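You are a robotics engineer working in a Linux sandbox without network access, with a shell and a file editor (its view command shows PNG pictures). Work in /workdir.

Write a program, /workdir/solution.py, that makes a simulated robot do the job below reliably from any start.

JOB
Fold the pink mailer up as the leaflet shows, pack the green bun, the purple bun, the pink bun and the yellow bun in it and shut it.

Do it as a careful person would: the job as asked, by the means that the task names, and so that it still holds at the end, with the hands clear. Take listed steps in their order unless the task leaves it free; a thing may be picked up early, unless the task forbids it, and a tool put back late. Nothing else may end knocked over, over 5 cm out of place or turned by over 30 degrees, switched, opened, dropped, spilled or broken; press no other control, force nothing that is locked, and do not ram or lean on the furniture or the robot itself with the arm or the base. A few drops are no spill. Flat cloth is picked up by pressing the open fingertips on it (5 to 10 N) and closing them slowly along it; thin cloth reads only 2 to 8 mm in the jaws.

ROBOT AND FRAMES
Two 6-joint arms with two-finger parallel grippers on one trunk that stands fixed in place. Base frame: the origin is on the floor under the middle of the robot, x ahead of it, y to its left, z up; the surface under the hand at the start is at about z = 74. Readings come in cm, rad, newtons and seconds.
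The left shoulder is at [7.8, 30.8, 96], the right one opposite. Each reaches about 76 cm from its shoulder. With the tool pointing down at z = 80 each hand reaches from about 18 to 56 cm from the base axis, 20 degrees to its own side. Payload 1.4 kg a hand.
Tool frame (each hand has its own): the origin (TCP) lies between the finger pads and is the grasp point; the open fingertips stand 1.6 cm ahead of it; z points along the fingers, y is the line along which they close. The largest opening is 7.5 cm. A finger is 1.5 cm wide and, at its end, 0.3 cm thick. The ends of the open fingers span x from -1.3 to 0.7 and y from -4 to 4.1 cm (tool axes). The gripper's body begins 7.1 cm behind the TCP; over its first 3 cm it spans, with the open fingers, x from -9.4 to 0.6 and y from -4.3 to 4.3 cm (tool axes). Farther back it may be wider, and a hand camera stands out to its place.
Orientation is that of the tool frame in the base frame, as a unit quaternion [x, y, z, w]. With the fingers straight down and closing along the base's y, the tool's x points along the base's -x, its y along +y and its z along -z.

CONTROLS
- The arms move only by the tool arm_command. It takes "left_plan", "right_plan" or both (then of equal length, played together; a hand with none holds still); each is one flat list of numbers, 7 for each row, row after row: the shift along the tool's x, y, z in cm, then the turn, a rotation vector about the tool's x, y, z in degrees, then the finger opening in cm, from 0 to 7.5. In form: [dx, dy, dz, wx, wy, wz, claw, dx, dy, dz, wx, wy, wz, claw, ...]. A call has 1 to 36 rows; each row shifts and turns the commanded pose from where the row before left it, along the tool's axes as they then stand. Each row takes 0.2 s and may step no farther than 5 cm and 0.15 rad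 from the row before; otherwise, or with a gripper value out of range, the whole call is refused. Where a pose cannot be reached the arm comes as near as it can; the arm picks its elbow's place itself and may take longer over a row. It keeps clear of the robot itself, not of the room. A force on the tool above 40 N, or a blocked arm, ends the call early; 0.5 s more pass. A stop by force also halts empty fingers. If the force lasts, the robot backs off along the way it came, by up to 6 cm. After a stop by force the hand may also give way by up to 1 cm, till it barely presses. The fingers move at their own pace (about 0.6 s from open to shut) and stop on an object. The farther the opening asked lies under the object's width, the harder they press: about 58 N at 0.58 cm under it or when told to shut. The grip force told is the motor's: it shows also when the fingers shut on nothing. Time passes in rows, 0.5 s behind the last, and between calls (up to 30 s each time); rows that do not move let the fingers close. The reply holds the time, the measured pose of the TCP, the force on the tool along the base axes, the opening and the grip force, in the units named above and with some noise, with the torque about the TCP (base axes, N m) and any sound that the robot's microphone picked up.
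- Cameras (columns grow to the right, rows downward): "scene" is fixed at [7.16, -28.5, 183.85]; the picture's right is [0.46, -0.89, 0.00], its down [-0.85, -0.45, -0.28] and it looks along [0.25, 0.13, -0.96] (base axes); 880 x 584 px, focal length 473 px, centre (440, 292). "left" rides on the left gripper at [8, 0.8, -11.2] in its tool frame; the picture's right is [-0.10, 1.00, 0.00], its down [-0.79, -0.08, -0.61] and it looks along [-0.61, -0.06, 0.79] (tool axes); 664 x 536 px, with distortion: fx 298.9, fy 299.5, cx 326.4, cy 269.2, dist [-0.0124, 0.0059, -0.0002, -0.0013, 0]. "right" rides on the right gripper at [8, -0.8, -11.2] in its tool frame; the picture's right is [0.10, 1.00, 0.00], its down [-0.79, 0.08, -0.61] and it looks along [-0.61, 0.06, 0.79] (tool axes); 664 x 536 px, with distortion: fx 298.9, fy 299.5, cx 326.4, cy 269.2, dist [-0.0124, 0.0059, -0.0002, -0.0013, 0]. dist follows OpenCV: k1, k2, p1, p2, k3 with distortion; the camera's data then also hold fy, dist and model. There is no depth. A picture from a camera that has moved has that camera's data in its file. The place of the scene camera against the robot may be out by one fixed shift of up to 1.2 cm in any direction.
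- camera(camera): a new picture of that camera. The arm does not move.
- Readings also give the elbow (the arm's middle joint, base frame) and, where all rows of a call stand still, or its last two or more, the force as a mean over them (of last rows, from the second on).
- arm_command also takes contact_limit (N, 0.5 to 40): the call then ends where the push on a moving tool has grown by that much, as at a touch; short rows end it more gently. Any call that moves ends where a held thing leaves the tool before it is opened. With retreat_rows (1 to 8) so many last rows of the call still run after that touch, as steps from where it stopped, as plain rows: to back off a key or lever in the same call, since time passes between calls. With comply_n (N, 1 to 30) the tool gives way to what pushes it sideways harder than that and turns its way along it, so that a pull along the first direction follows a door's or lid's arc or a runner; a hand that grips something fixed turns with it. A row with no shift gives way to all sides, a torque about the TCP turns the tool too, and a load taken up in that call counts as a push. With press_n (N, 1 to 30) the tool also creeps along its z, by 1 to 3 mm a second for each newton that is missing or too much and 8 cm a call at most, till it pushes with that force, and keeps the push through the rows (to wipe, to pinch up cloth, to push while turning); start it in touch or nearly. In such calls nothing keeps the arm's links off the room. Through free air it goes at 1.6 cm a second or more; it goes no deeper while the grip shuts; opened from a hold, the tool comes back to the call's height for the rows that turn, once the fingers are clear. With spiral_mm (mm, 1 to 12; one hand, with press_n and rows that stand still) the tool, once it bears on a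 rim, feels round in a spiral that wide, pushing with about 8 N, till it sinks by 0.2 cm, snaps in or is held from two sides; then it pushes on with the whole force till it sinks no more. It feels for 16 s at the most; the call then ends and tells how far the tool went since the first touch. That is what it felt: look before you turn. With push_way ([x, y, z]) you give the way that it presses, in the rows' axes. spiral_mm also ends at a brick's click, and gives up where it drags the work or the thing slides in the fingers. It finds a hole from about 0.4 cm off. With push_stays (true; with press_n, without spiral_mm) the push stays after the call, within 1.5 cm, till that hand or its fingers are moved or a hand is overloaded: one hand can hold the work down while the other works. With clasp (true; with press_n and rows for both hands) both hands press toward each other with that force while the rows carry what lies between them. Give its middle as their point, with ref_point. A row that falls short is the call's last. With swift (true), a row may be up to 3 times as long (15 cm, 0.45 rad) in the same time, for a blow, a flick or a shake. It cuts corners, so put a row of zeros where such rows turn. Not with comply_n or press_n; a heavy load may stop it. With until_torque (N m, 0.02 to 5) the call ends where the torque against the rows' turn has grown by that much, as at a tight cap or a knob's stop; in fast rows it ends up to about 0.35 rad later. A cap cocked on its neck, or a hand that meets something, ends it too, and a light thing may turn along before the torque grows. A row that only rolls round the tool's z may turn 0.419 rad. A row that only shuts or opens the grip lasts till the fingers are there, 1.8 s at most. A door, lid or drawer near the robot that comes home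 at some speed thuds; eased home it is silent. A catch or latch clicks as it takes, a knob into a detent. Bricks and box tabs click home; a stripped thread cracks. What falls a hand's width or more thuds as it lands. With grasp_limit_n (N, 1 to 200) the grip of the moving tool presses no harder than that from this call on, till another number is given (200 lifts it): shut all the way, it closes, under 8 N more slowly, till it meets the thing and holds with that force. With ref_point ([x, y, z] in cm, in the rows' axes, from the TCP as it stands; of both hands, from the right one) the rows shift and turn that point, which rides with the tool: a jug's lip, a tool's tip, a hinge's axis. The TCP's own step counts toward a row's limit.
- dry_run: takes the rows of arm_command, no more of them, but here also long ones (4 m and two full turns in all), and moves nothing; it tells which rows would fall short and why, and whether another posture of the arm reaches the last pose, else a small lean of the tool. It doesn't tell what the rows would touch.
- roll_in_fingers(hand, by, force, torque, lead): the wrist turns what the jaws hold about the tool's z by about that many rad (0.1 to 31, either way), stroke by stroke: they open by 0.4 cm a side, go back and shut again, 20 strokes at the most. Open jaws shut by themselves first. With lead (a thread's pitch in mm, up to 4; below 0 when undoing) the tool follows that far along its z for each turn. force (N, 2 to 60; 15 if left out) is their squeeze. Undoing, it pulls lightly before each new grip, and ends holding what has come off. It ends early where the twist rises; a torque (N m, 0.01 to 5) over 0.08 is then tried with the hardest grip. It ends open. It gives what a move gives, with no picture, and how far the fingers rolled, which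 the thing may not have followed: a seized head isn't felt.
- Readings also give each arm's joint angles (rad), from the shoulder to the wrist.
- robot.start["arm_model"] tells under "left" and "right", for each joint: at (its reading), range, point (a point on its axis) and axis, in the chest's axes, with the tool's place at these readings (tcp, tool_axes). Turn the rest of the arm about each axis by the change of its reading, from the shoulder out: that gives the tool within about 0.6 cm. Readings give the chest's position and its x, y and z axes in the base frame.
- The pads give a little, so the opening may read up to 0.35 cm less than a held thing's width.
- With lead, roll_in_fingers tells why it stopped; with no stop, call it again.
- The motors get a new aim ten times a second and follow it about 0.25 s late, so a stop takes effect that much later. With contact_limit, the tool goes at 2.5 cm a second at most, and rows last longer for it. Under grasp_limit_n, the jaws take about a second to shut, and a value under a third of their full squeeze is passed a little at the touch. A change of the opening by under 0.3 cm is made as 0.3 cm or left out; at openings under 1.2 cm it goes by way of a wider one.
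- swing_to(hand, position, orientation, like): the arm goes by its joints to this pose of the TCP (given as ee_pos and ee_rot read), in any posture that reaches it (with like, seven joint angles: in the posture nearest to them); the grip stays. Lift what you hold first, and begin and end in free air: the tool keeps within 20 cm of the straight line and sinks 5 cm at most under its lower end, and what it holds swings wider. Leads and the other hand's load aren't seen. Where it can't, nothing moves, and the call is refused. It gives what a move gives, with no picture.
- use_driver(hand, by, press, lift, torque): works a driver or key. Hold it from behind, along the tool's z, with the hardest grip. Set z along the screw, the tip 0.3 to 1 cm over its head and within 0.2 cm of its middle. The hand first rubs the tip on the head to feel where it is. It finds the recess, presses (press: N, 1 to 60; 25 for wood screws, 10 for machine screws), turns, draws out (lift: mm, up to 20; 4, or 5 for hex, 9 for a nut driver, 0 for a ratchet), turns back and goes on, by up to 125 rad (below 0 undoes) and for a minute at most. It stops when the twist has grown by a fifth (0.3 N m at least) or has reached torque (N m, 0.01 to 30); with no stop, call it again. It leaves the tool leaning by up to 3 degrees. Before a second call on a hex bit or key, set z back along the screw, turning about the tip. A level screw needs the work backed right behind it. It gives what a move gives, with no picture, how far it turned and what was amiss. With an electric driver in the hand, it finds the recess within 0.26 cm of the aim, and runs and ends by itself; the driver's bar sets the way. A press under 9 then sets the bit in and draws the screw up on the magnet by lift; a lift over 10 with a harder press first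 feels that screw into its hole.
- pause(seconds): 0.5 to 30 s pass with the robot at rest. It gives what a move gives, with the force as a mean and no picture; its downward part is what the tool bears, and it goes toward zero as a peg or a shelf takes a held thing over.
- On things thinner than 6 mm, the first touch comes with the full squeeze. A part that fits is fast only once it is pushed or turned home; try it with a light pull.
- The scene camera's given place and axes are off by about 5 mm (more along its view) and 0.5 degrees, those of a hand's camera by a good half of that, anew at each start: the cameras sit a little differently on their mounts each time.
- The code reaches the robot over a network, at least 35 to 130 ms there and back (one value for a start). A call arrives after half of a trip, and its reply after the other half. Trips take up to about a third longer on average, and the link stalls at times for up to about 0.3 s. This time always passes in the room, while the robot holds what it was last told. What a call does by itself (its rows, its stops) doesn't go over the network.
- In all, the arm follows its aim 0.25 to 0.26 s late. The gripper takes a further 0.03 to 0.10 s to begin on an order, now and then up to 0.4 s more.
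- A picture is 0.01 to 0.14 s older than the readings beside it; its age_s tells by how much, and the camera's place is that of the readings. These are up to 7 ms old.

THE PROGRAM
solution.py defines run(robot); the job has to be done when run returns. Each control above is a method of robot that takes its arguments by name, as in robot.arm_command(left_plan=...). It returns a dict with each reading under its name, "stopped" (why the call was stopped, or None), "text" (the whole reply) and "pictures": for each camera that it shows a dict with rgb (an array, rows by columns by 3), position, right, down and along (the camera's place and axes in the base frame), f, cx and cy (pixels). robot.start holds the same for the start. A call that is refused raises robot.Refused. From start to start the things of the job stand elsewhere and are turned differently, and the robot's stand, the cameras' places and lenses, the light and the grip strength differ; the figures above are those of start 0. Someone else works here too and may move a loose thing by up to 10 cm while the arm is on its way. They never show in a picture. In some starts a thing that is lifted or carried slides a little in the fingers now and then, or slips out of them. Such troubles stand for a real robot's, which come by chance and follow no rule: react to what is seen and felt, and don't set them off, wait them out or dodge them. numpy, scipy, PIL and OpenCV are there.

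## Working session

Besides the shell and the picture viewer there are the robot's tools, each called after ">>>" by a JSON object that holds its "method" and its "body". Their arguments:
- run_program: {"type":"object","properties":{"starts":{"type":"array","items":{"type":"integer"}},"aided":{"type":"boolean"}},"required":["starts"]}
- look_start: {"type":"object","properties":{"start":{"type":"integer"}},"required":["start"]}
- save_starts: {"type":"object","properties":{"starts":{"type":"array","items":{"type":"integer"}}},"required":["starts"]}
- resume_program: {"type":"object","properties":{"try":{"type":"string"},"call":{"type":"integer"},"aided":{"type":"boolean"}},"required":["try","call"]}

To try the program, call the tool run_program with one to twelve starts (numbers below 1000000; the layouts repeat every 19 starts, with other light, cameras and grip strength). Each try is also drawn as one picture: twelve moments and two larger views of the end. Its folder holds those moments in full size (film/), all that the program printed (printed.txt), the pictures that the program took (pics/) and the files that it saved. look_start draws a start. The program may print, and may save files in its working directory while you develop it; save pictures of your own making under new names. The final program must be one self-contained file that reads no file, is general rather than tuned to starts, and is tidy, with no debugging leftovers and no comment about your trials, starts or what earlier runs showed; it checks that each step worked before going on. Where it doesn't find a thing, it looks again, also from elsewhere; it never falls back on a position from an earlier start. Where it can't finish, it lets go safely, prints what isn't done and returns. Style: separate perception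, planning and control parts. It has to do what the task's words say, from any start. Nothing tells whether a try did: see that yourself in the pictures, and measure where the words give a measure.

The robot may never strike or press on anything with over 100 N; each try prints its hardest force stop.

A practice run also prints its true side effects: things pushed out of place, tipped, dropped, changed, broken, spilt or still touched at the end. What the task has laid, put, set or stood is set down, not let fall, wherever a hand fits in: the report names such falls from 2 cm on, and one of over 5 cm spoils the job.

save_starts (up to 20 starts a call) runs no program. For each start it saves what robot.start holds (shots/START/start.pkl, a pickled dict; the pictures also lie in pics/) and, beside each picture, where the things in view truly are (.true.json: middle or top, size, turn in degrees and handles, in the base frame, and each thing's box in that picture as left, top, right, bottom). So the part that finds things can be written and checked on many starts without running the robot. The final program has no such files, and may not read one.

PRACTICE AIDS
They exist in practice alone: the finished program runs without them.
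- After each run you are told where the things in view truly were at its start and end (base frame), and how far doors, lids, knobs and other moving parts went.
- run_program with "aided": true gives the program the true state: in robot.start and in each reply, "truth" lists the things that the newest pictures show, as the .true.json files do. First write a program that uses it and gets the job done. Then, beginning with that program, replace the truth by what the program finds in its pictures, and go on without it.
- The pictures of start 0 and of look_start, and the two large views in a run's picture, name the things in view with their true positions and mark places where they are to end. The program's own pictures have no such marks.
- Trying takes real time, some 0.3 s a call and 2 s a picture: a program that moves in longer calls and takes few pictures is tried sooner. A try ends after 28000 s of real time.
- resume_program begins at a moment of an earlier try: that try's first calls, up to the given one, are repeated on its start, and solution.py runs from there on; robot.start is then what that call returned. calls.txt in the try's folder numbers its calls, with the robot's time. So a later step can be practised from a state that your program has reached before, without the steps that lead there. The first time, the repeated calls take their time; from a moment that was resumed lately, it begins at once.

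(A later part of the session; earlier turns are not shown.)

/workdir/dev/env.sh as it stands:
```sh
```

```bash
cd /workdir/dev; wc -l src/*; cat build.sh; cat env.sh; cat lg.sh; cat devtail.py 2>/dev/null | head -150
```

```text
  115 src/00_geometry.py
  120 src/10_arm.py
  140 src/20_mailer.py
  176 src/30_vision.py
  198 src/32_track.py
   51 src/33_things.py
   83 src/34_buns.py
  168 src/35_room.py
  239 src/37_plan.py
   66 src/38_planbuns.py
  153 src/40_control.py
  179 src/50_hands.py
  228 src/60_fold.py
   69 src/70_pack.py
   19 src/75_shut.py
    4 src/80_job.py
 2008 total
#!/bin/bash
# usage: build.sh exp.py  -> dev solution with an experiment tail
cd /workdir/dev; cat src/[0-8]*.py devtail.py $1 > /workdir/solution.py; cat src/[0-8]*.py devtail.py > /workdir/dev/sol.py; python3 -m py_compile /workdir/solution.py
#!/bin/bash
d=${1:+$(ls -d /workdir/runs/$1* | tail -1)}; d=${d:-$(ls -d /workdir/runs/* | tail -1)}; echo $d
grep -v '^cal' $d/log.txt | sed -E 's/ (rbe|rfe|riw|row|rwt|lbe|lfe|liw|low|lwt|lo|lt|li|ro|rt|ri)=(8[6-9]|9[0-3])[0-9.]*//g' | cut -c1-${W:-240}
# ---------------------------------------------------------------- development aids
import pickle, os, time, json
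np.set_printoptions(precision=2, suppress=True, linewidth=220)
def note(*a):
    with open('log.txt', 'a') as f: f.write(' '.join('%.2f' % x if isinstance(x, float) else str(x) for x in a) + '\n')
def views_px(v, cal, tips):
    l = apply(inverse(cal.mount()), FINGERTIPS); return ((tips - l[:, :2] / l[:, 2:]) * v.f).ravel()
class Spy:
    def __init__(s, robot, n=0):
        s.r = robot; s.n = n; s.start = robot.start; s.Refused = robot.Refused; s.truth = {}; s.now = []; s.t = 0; s.see(robot.start)
    def see(s, r):
        if r.get('truth'):
            s.now = r['truth']
            for t in r['truth']: s.truth[t['name']] = t
        s.t = r.get('t', s.t)
    def __getattr__(s, k):
        f = getattr(s.r, k)
        def call(**kw):
            r = f(**kw); s.n += 1; s.see(r)
            if k not in ('camera', 'dry_run'):
                extra = [l[:170] for l in r['text'].split('\n') if not l.startswith(('t:', 'left_', 'right_', 'chest', 'left joints allow', 'right joints allow', 'stops so far'))]
                if extra: note('  !! call', s.n, extra)
            return r
        return call
def ang(job):
    spy = job.rig.robot; ab = lambda n: ''.join(x[0] for x in n.replace('pink mailer ', '').split())
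    m = spy.truth.get('pink mailer')
    if m is None: return ''
    return '(%.1f %.1f %.0f%s) ' % (m['centre'][0], m['centre'][1], (m['yaw'] + 180) % 180 - 90, ' tilt%d' % m['tilt'] if m['tilt'] else '') + ' '.join('%s=%.1f' % (ab(t['name']), t['now']) for t in sorted(spy.now, key=lambda t: t['name']) if abs(t.get('now', 0)) > 0.7)
def pose3(p): return '%.2f %.2f %.1f'%(p[0,3],p[1,3],yaw_of(p))
def abbr(n): return ''.join(x[0] for x in n.split())
def show(job, h, tag='', spot=(0, 0, 0)):
    rig = job.rig; Fi = inverse(job.mailer.pose); p = apply(Fi @ rig.at(h), spot); c = apply(Fi @ rig.goal(h), spot); f = Fi[:3, :3] @ rig.force(h)
    r = Fi[:3,:3] @ rig.goal(h)[:3,:3] @ untwist(inverse(rig.goal(h)) @ rig.at(h))[3:]
    note('t%d #%d'%(rig.robot.t,rig.robot.n), tag, h[0], 'p %.1f %.1f %.1f' % tuple(p), 'e %.2f %.2f %.2f' % tuple(p - c), 'r %.1f %.1f %.1f'%tuple(r), 'F %.0f %.0f %.0f' % tuple(f), '|', ang(job))
def report(job, views, fit):
    m=fit.mailer; spy=job.rig.robot
    note('t%d #%d see'%(spy.t,spy.n), ''.join(v.name[0] for v in views), pose3(m.pose), 'moved', untwist(inverse(job.mailer.pose)@m.pose)[[0,1,5]], 'share %.2f/%d'%fit.share(), ' '.join('%s=%.0f'%(abbr(n),a) for n,a in m.angles.items() if abs(a)>2.5), '|', ang(job))
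    for v,c in zip(views,fit.cameras):
        told=v.pose; v.pose=c; o=Outline(v,m); s=o.support(); cov=o.covered(); v.pose=told; im=v.rgb[...,::-1].copy()
        for p,ss,cc in zip(o.pixels,s,cov):
            cv2.circle(im,tuple(int(x) for x in np.round(p*16)),18,(160,160,160) if cc else (0,200,0) if ss>0.5 else (255,0,0) if ss>0.2 else (0,0,255),-1,cv2.LINE_AA,4)
        cv2.imwrite('fit_%03d_%s.jpg'%(spy.n,v.name),im)
    pickle.dump((job.mailer,m,[(v.name,v.pose,v.lens,v.dist,cv2.imencode('.png',v.rgb)[1],job.rig.card_colour[v.name]) for v in views],tang(job)),open('obs_%03d.pkl'%spy.n,'wb'))
def true_buns(job):
    for n,t in job.rig.robot.truth.items():
        if n.endswith(' bun'): job.world.buns[n.split()[0]]=on_table(t['centre'][0],t['centre'][1],t['yaw'])
def guarded(f):
    def run(robot):
        try: f(robot)
        except Exception:
            import traceback; note(traceback.format_exc())
    return run
def save(job, name):
    spy = job.rig.robot; job.rig.robot = None
    pickle.dump((job.__dict__, spy.n), open('ck_%s.pkl' % name, 'wb')); job.rig.robot = spy
    note('== checkpoint', name, 'call', spy.n, 't', float(spy.t), ang(job))
class _U(pickle.Unpickler):
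    def find_class(s, m, n): return globals()[n] if n in globals() and not m.startswith(('numpy', 'scipy', 'builtins')) else super().find_class(m, n)
def load(robot, run, name):
    d, n = _U(open('/workdir/runs/%s/ck_%s.pkl' % (run, name), 'rb')).load()
    job = Job.__new__(Job); job.__dict__.update(d); job.rig.robot = Spy(robot, n); job.mailer = Mailer(job.mailer.pose, job.mailer.angles)
    if not hasattr(job.world,'table_sides'): job.world.table_sides={h:58 for h in HANDS}
    if not hasattr(job.rig,'trim'): job.rig.trim={h:np.zeros(3) for h in HANDS}
    return job
TN = {'front': 'front wall', 'back': 'back wall', 'lid': 'lid', 'tuck': 'tuck flap'}
for _s in HANDS: TN.update({_s+' front ear': _s+' front ear', _s+' back ear': _s+' back ear', _s+' wing': _s+' lid wing', _s+' outer': _s+' outer wall', _s+' top': _s+' wall top', _s+' inner': _s+' inner wall'})
def tang(job):
    tr = job.rig.robot.truth
    return {k: float(tr['pink mailer '+v]['now']) for k, v in TN.items() if 'pink mailer '+v in tr}
import sys, types
_m = types.ModuleType('solmod'); sys.modules['solmod'] = _m
for _k, _v in list(globals().items()):
    if isinstance(_v, type) and _v.__module__ == __name__: _v.__module__ = 'solmod'; setattr(_m, _k, _v)
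def margin(job,h,p):
    q=job.rig.cal[h].joints_for(p)
    return -99 if q is None else np.degrees(np.minimum(q-JOINT_LOW,JOINT_HIGH-q).min())
def resync(job, robot, n):
    rig=job.rig; rig.state=robot.start; rig.robot.n=n
    for h in HANDS: rig.aim[h]=rig.read(h); rig.opening[h]=0.0 if rig.width(h)<0.7 else min(7.5,rig.width(h))
def buntruth(job):
    tr=job.rig.robot.truth; m=tr['pink mailer']; M=on_table(m['centre'][0],m['centre'][1],(m['yaw']+180)%180-90)
    for t in job.rig.robot.now:
        if t['name'].endswith(' bun') and 'goal' not in t['name']: note('   ',t['name'],t['centre'],'in box',apply(inverse(M),t['centre']),'yaw %.0f'%((t['yaw']-m['yaw']+45)%90-45),'tilt',t['tilt'])
```

```bash
cd /workdir/dev; cat src/37_plan.py src/40_control.py
```

```text
# ======================================================================== planning: holds and places

def rest_after(peak):
    """The angle to which a crease springs back after it has been held at this one."""
    return 0.625 * (peak - 6)


def between(a, b, count):
    """States of the mailer from just after a up to b."""
    return [Mailer(blend(a.pose, b.pose, s), {n: a.angles[n] + s * (b.angles[n] - a.angles[n]) for n in SHAPES})
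            for s in np.arange(1, count + 1) / count]


def mirrored(hand, x, y, yaw):
    """A place on the table that is given for the right hand."""
    return on_table(x, -SIDE[hand] * y, -SIDE[hand] * yaw)


class Grip:
    """A hand's hold on both faces of a flap, given on the flat blank for the right hand."""

    def __init__(self, hand, panel, point, way, camera_way):
        flip = np.array([1, -SIDE[hand], 1])
        self.hand, self.panel = hand, panel
        self.local = place(flip * (*point, CARD / 2), aim(flip * (*way, 0), flip * (*camera_way, 0)))

    def pose(self, mailer):
        return mailer.frame(self.panel) @ self.local


def ear_grip(hand, wall, slant=38, high=4.25, out=3.5):
    """From the side, slanting down toward the wall's crease, with the camera on that crease's side."""
    x = 1 if wall == "back" else -1
    return Grip(hand, "%s %s ear" % (hand, wall), (x * (HALF_DEPTH + high), -12.5 - out), (-x * sind(slant), cosd(slant)), (-x, 0))


def wall_grip(hand, slant=10):
    """From above on the front wall, toward the hand's own end."""
    return Grip(hand, "front", (-HALF_DEPTH - 4.9, -9.3 + max(slant - 20, 0) / 15), (cosd(slant), sind(slant)), (0, -1))


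def wing_grip(hand, slant=42):
    """From the side, slanting down, with the camera below."""
    return Grip(hand, hand + " wing", (17.4, -15.4), (-sind(slant), cosd(slant)), (-1, 0))


def tuck_grip(hand, slant=60):
    """From the side, slanting down, with the camera below."""
    return Grip(hand, "tuck", (25.4, -9.2), (-cosd(slant), sind(slant)), (0, -1))


def upright(hand, roll=0, forward=0, inward=0):
    """Tool pointing down, rolled so that its camera goes outward, with its tip leaning forward and inward."""
    s = SIDE[hand]
    return turn("x", -s * inward) @ turn("y", -forward) @ aim((0, 0, -1), (-cosd(roll), s * sind(roll), 0))


class World:
    """What is known of the things on the table, and how well a move would fit among them."""
    AMPLE = 1.5

    def __init__(self, cal):
        self.cal = cal
        self.mailer = None
        self.leaflet = np.zeros((0, 3))
        self.table_edge, self.table_sides = 26.0, dict.fromkeys(HANDS, 54.0)
        self.buns = {}

    def things(self, without=()):
        return np.vstack([self.leaflet] + [apply(pose, BUN_DOTS) for name, pose in self.buns.items() if name not in without])

    def arm(self, hand, pose, width):
        q = self.cal[hand].joints_for(pose)
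        return None if q is None else whole_arm_balls(self.cal[hand].frames(q), width)

    def hand_score(self, hand, mailer, pose, width=0.0, other_arm=None, touching=False, without=()):
        """About the least room (cm) that the arm has; ten degrees to a joint's end count as one cm."""
        q = self.cal[hand].joints_for(pose)
        margin = joint_margin(q)
        if margin < -10:
            return margin / 10
        card = mailer.dots(without)
        card = card[apply(inverse(pose), card)[:, 2] < (-1.5 if touching else -0.5)]
        gaps = Room(self.cal[hand], np.vstack([card, self.things(without)]), other_arm).gaps(q, width)
        gaps["hand"] += 1.0
        gaps["table"] += 2.0 if touching else 0.5
        return min(self.AMPLE, margin / 10, *gaps.values())

    def reach_score(self, hand, mailer, poses, other_arm=None):
        """The same for a hand whose room at the mailer itself doesn't depend on where that stands."""
        card, room, scores = mailer.dots()[::3], Room(self.cal[hand], self.things(), other_arm), [self.AMPLE]
        for pose in poses:
            q = self.cal[hand].joints_for(pose)
            scores.append(joint_margin(q) / 10)
            if scores[-1] > -1:
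                gaps = dict(room.gaps(q, 2.0), table=self.AMPLE)
                scores += [*gaps.values(), gap_to_balls(*arm_balls(self.cal[hand].frames(q)), card)]
        return min(scores)

    def stand_score(self, mailer):
        """The least room (cm) between the mailer and the other things or the table's edge."""
        dots = mailer.dots()[::2]
        base = apply(mailer.pose, DOTS["base"][:4])
        near = cKDTree(self.things()).query(dots, distance_upper_bound=4)[0].min() - 1.0
        return min(self.AMPLE, near, PLATE.distance(dots).min(), base[:, 0].min() - self.table_edge + 1.5)

    def best_stand(self, hand, wish, score):
        """The place near the wished one (given for the right hand) that `score` likes best."""
        def rated(change):
            return score(mirrored(hand, *(np.array(wish) + change))) - 0.02 * np.linalg.norm(change * (1, 0.7, 0.4))

        change = np.zeros(3)
        for step in (4.0, 2.0, 2.0, 1.0, 1.0):
            steps = [np.array(s) * (1, 2, 3) * step for s in itertools.product((0, -1, 1), repeat=3) if np.abs(s).sum() < 3]
            change = max((change + s for s in steps), key=rated)
        note("stand", np.array(wish), np.array(wish) + change, "%.2f" % score(mirrored(hand, *(np.array(wish) + change))))  # DEV
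        return mirrored(hand, *(np.array(wish) + change))

    def held_score(self, grip, states, approach=0.0):
        """Room for a hand that holds a flap through these states, and for its way to the first."""
        wing = [grip.hand + " wing"] * ("back" in grip.panel)
        scores = [min(self.hand_score(grip.hand, m, grip.pose(m), without=wing), self.stand_score(m)) for m in states]
        if approach:
            scores.append(self.hand_score(grip.hand, states[0], grip.pose(states[0]) @ shift(0, 0, -approach), 3.0))
        return min(scores)


POKE_WIDTH, POKE_LEAN, SCOOP_ANGLE, SCOOP_WIDTH = 5.0, 8.0, 48.0, 2.4


def poke_pose(hand, mailer, out, height):
    """The outer finger's tip beside the back ear's end, `out` from the ear's crease."""
    s = SIDE[hand]
    return mailer.pose @ place((7.9, s * (12.5 + out), height), upright(hand, inward=POKE_LEAN), (0, s * (POKE_WIDTH / 2 + PAD), TIP))


def scoop_poses(grip, mailer):
    """Beside the raised ear, and with the ear between the fingers."""
    pose = grip.pose(mailer.folded({grip.panel: SCOOP_ANGLE}))
    return shift(*mailer.pose[:3, :3] @ (0, 4 * SIDE[grip.hand], 0)) @ pose, pose


def lift_states(grip, mailer, peak):
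    return [mailer.folded({"back": a, grip.panel: SCOOP_ANGLE - a / 5}) for a in (0, peak / 2, peak)]


def crease_states(grip, mailer, peak):
    """On the way to a deep fold the held ear is bent back a little, which keeps the hand off the table."""
    wall = HINGES[grip.panel][0]
    return [mailer.folded({wall: a, grip.panel: -14 * np.clip((a - peak + 40) / 40, 0, 1)}) for a in (90, peak - 32, peak - 16, peak)]


PUSHES = {"back ear": ((7.15, 15.7), (104, 50), (50, 50)), "front ear": ((-7.15, 15.7), (55, 58), (70, 47)),
          "wing": ((16.6, 15.6), (100, 45), (45, 40))}
SHUT_TIPS = block((-1.3, 0.65), (-0.47, 0.47), [TIP])


def handed(hand, pose):
    """A pose that is given for the right hand, mirrored for the left."""
    flip = np.diag([1, -SIDE[hand], 1, 1])
    return flip @ pose @ flip


def touch_pose(frame, spot, attitude, lead):
    """The shut fingertips against a panel's outer face, at a spot given on the flat blank, or by `lead` beyond."""
    attitude, middle = shift(*-attitude[:3, 3]) @ attitude, SHUT_TIPS.mean(0)
    ahead = (apply(attitude, SHUT_TIPS - middle) @ frame[:3, 2]).max()
    return place(apply(frame, (*spot, lead - ahead)), attitude, middle)


def push_pose(hand, mailer, kind, angle, lead=0.0):
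    """On an ear or a wing that is folded by this angle. The table gives the spot, and the tool's heading and slope at first and last."""
    flap, share = hand + " " + kind, np.clip(angle / 150, 0, 1)
    (x, y), first, last = PUSHES[kind]
    heading, slope = (1 - share, share) @ np.array([first, last])
    attitude = handed(hand, turn("z", heading) @ aim((cosd(slope), 0, -sind(slope)), (0, 0, -1)) @ turn("z", 108))
    return touch_pose(mailer.folded({flap: angle}).frame(flap), (x, SIDE[hand] * y), mailer.pose @ attitude, lead)


def ridge_point(mailer, lid, tuck, beyond):
    """A point on the outer face of the tuck, `beyond` its crease, or on the lid for a distance below 0."""
    state = Mailer(np.eye(4), dict(mailer.angles, lid=lid, tuck=tuck))
    return apply(state.frame("tuck" if beyond > 0 else "lid"), (21.41 + beyond, 0, 0))


def ridge_row(hand, mailer, lid, tuck, beyond, lean, opening):
    """The fingers astride the tuck's crease: the front tip is on that point of the tuck, or the rear one on the lid."""
    tip = (-0.3, -np.sign(beyond) * SIDE[hand] * (opening / 2 + PAD), TIP)
    return mailer.pose @ place(ridge_point(mailer, lid, tuck, beyond), upright(hand, 90, lean), tip), opening


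def wedge_row(hand, mailer, lid, tuck):
    """The same with both tips on the card, so that the opening sets the tuck's angle."""
    span = ridge_point(mailer, lid, tuck, -ON_LID) - ridge_point(mailer, lid, tuck, ON_TUCK)
    return ridge_row(hand, mailer, lid, tuck, -ON_LID, np.degrees(np.arctan2(span[2], span[0])), np.linalg.norm(span) - 2 * PAD)


ON_LID, ON_TUCK = 3.1, 3.7


def end_state(hand, mailer, outer, rolled):
    """The mailer with one end's outer wall raised and its inner wall rolled over by so much in all."""
    return mailer.folded({hand + " outer": outer, hand + " top": rolled / 2, hand + " inner": rolled / 2})


def end_push_row(hand, mailer, outer, rolled, reach, lean, along=-0.5):
    """The shut fingertips under the inner wall, `reach` beyond its crease."""
    s = SIDE[hand]
    point = apply(inverse(mailer.pose) @ end_state(hand, mailer, outer, rolled).frame(hand + " inner"), (along, s * (19.8 + reach), 0))
    return mailer.pose @ place(point, upright(hand, 0, 28, lean), (-0.3, -s * 0.47, TIP)), 0.0


def roll_row(hand, mailer, outer, rolled, reach, along=-0.5):
    """One fingertip on the inner wall, `reach` beyond its crease, and the other on the outer wall."""
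    s = SIDE[hand]
    inner = apply(inverse(mailer.pose) @ end_state(hand, mailer, outer, rolled).frame(hand + " inner"), (along, s * (19.8 + reach), 0))
    low = min(4.3, inner[2])
    inward, up = HALF_LENGTH + CARD / 2 + low * cosd(outer) - s * inner[1], inner[2] - low
    lean = np.degrees(np.arctan2(up, inward))
    span = np.hypot(inward, up) - 0.4 * sind(lean)
    return mailer.pose @ place(inner, upright(hand, 0, 28, lean), (-0.3, -s * (span / 2 + 0.3 * sind(lean)), TIP)), span


ROLL = ((82, 40, 4.4), (84, 55, 4.4), (85, 75, 4.4), (85, 95, 4.4), (85, 110, 4.5), (85, 125, 4.7), (86, 140, 5.0), (87, 155, 5.3),
        (88, 162, 5.3))


def seat_pose(hand, mailer, height):
    """The shut fingertips over the top of a rolled end wall."""
    return mailer.pose @ place((0, SIDE[hand] * 12.3, height), upright(hand, 0, 28), (0.65, 0, TIP))


def watch_poses(hand, point):
    """Places from which the hand's camera has the point well in view."""
    for around, height, far in itertools.product((50, 70, 30, 90), (24, 30), (20, 14)):
        way = np.array([cosd(around), -SIDE[hand] * sind(around), 0])
        yield place(point - far * way + (0, 0, height), aim(0.45 * way + (0, 0, -1), -way))


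# ======================================================================== control

class Rig:
    """Both arms, driven by true poses in the base frame."""
    ROWS_PER_CALL = 36

    def __init__(self, robot):
        self.robot = robot
        self.state = robot.start
        self.aim = {h: self.read(h) for h in HANDS}
        self.opening = {h: float(min(7.5, self.width(h))) for h in HANDS}
        self.cal = {h: Calibration(h, inverse(self.read(h)) @ View(h, robot.start["pictures"][h]).told) for h in HANDS}
        self.trim = {h: np.zeros(3) for h in HANDS}
        self.card_colour = {}
        self.scene_pose = None

    def read(self, hand):
        pose = shift(*self.state[hand + "_ee_pos"])
        pose[:3, :3] = Rotation.from_quat(self.state[hand + "_ee_rot"]).as_matrix()
        return pose

    def at(self, hand):
        """Where the tool truly is."""
        return self.cal[hand].true(self.read(hand))

    def goal(self, hand):
        """Where the tool is meant to be: its aim, less the trim that makes up for the soft joints."""
        return shift(*-self.trim[hand]) @ self.cal[hand].true(self.aim[hand])

    def lag(self, hand):
        """How far the tool is held off its goal."""
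        return self.at(hand)[:3, 3] - self.goal(hand)[:3, 3]

    def force(self, hand):
        return np.array(self.state.get(hand + "_mean force", self.state[hand + "_ft_force"]), float)

    def width(self, hand):
        return float(self.state[hand + "_width"])

    def heard(self, sound):
        return any(line.startswith("heard") and sound in line for line in self.state["text"].splitlines())

    def look(self, camera):
        view = View(camera, self.robot.camera(camera=camera)["pictures"][camera])
        if camera in HANDS:
            cal = self.cal[camera]
            view.read = view.told @ inverse(cal.nominal_mount)
            view.pose = cal.true(view.read) @ cal.mount()
        elif self.scene_pose is not None:
            view.pose = self.scene_pose
        if camera in self.card_colour:
            view.classify(self.card_colour[camera])
        return view

    def rows(self, hand, poses, opening=None, step=3.0, swing=7.0, rest=0):
        """Rows (pose, opening) through the given poses, at most `step` cm and `swing` degrees each."""
        opening = self.opening[hand] if opening is None else opening
        last, rows = self.goal(hand), []
        for pose in [poses] if isinstance(poses, np.ndarray) else poses:
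            change = untwist(inverse(last) @ pose)
            count = max(1, int(np.ceil(max(np.linalg.norm(change[:3]) / step, np.linalg.norm(change[3:]) / swing) - 0.01)))
            rows += [(blend(last, pose, (i + 1) / count), opening) for i in range(count)]
            last = pose
        return rows + [(last, opening)] * rest

    def route_rows(self, hand, way, opening):
        """Rows along a route: long ones in the open and short ones near things."""
        poses = [self.cal[hand].frames(q)[-1] for q, _ in way]
        costs = [0.0]
        for a, b, (_, gap) in zip(poses, poses[1:], way[1:]):
            change = untwist(inverse(a) @ b)
            pace = float(np.clip(0.35 + 0.25 * gap, 0.35, 1.0))
            costs.append(costs[-1] + 1e-6 + max(np.linalg.norm(change[:3]) / 4.4, np.linalg.norm(change[3:]) / 7.8) / pace)
        joints = np.array([q for q, _ in way])
        stops = np.linspace(0, costs[-1], int(costs[-1]) + 2)[1:]
        joints = np.stack([np.interp(stops, costs, column) for column in joints.T], 1)
        return self.rows(hand, [self.cal[hand].frames(q)[-1] for q in joints], opening, step=4.8, swing=8.4)

    def play(self, plans, holding=True, **options):
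        """Play rows for one or both hands. A stop is a setback, but not that of a hand that isn't meant to hold."""
        count = max(len(rows) for rows in plans.values())
        left = {hand: rows + rows[-1:] * (count - len(rows)) for hand, rows in plans.items()}
        while any(left.values()):
            call, aims = {}, {}
            for hand, rows in left.items():
                flat, last = [], self.aim[hand]
                for pose, self.opening[hand] in rows[:self.ROWS_PER_CALL]:
                    step = untwist(inverse(last) @ self.cal[hand].read_for(shift(*self.trim[hand]) @ pose))
                    step = np.round(step / max(1, np.linalg.norm(step[:3]) / 4.95, np.linalg.norm(step[3:]) / 8.55), 4)
                    flat += [*map(float, step), round(float(np.clip(self.opening[hand], 0, 7.5)), 3)]
                    last = last @ twist(step)
                call[hand + "_plan"], aims[hand] = flat, last
            self.state, played = self.robot.arm_command(**call, **options), self.ROWS_PER_CALL
            self.aim.update(aims)
            for hand in HANDS:
                if (self.state["stopped"] and hand in plans) or hand + " hand out of reach" in self.state["text"]:
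                    self.aim[hand] = self.read(hand)
            if self.state["stopped"]:
                row = re.search(r"stopped in row (\d+).*left the tool", self.state["text"])
                if holding or not row:
                    raise Setback("the arm was stopped: %s" % self.state["stopped"])
                played = max(1, int(row.group(1)) - 1)
            left = {hand: rows[played:] for hand, rows in left.items()}

    def retrim(self, hand, axes=(0, 0, 1)):
        """In free air: from the next move on, aim off by as much as the tool now lags along these axes."""
        self.trim[hand] = np.clip(self.trim[hand] - self.lag(hand), -1.5, 1.5) * axes

    def settle(self, hand, within=0.15):
        """In free air: trim the aim till the tool is at its goal."""
        pose = self.goal(hand)
        for _ in range(3):
            if np.linalg.norm(self.lag(hand)) > within:
                self.retrim(hand, (1, 1, 1))
                self.move(hand, pose)

    def move(self, hand, poses, opening=None, step=3.0, swing=7.0, rest=0, **options):
        self.play({hand: self.rows(hand, poses, opening, step, swing, rest)}, **options)

    def nudge(self, hand, by, **options):
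        self.move(hand, shift(*by) @ self.goal(hand), **options)

    def insist(self, hand, pose, most=1.5):
        """Lead the goal beyond the pose till the soft arm is there in spite of what pushes it back."""
        for _ in range(3):
            miss = pose[:3, 3] - self.at(hand)[:3, 3]
            lead = self.goal(hand)[:3, 3] + miss - pose[:3, 3]
            if np.linalg.norm(miss) < 0.15:
                return
            self.move(hand, shift(*lead * min(1, most / np.linalg.norm(lead))) @ pose)

    def follow(self, hand, rows, step=1.0, swing=5.0, **options):
        """Pass through the rows (pose, opening), changing the opening evenly on the way."""
        fine, (last, width) = [], (self.goal(hand), self.opening[hand])
        for pose, opening in rows:
            change = untwist(inverse(last) @ pose)
            count = int(max(np.linalg.norm(change[:3]) / step, np.linalg.norm(change[3:]) / swing, abs(opening - width) / step)) + 1
            fine += [(blend(last, pose, s), width + s * (opening - width)) for s in np.arange(1, count + 1) / count]
            last, width = pose, opening
        self.play({hand: fine}, holding=False, **options)

    def wait(self, seconds):
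        self.state = self.robot.pause(seconds=seconds)

    def touch_down(self, hand, pose):
        """Go down onto what is expected at this pose. Returns how much higher it was met."""
        for depth in (0.5, 0.9, 1.3):
            self.move(hand, [shift(0, 0, 0.4) @ pose, shift(0, 0, -depth) @ pose][depth > 0.5:], step=1.5, rest=1)
            if self.lag(hand)[2] > 0.25:
                return self.at(hand)[2, 3] - pose[2, 3]
        raise Setback("the fingers met nothing to bear on")
```

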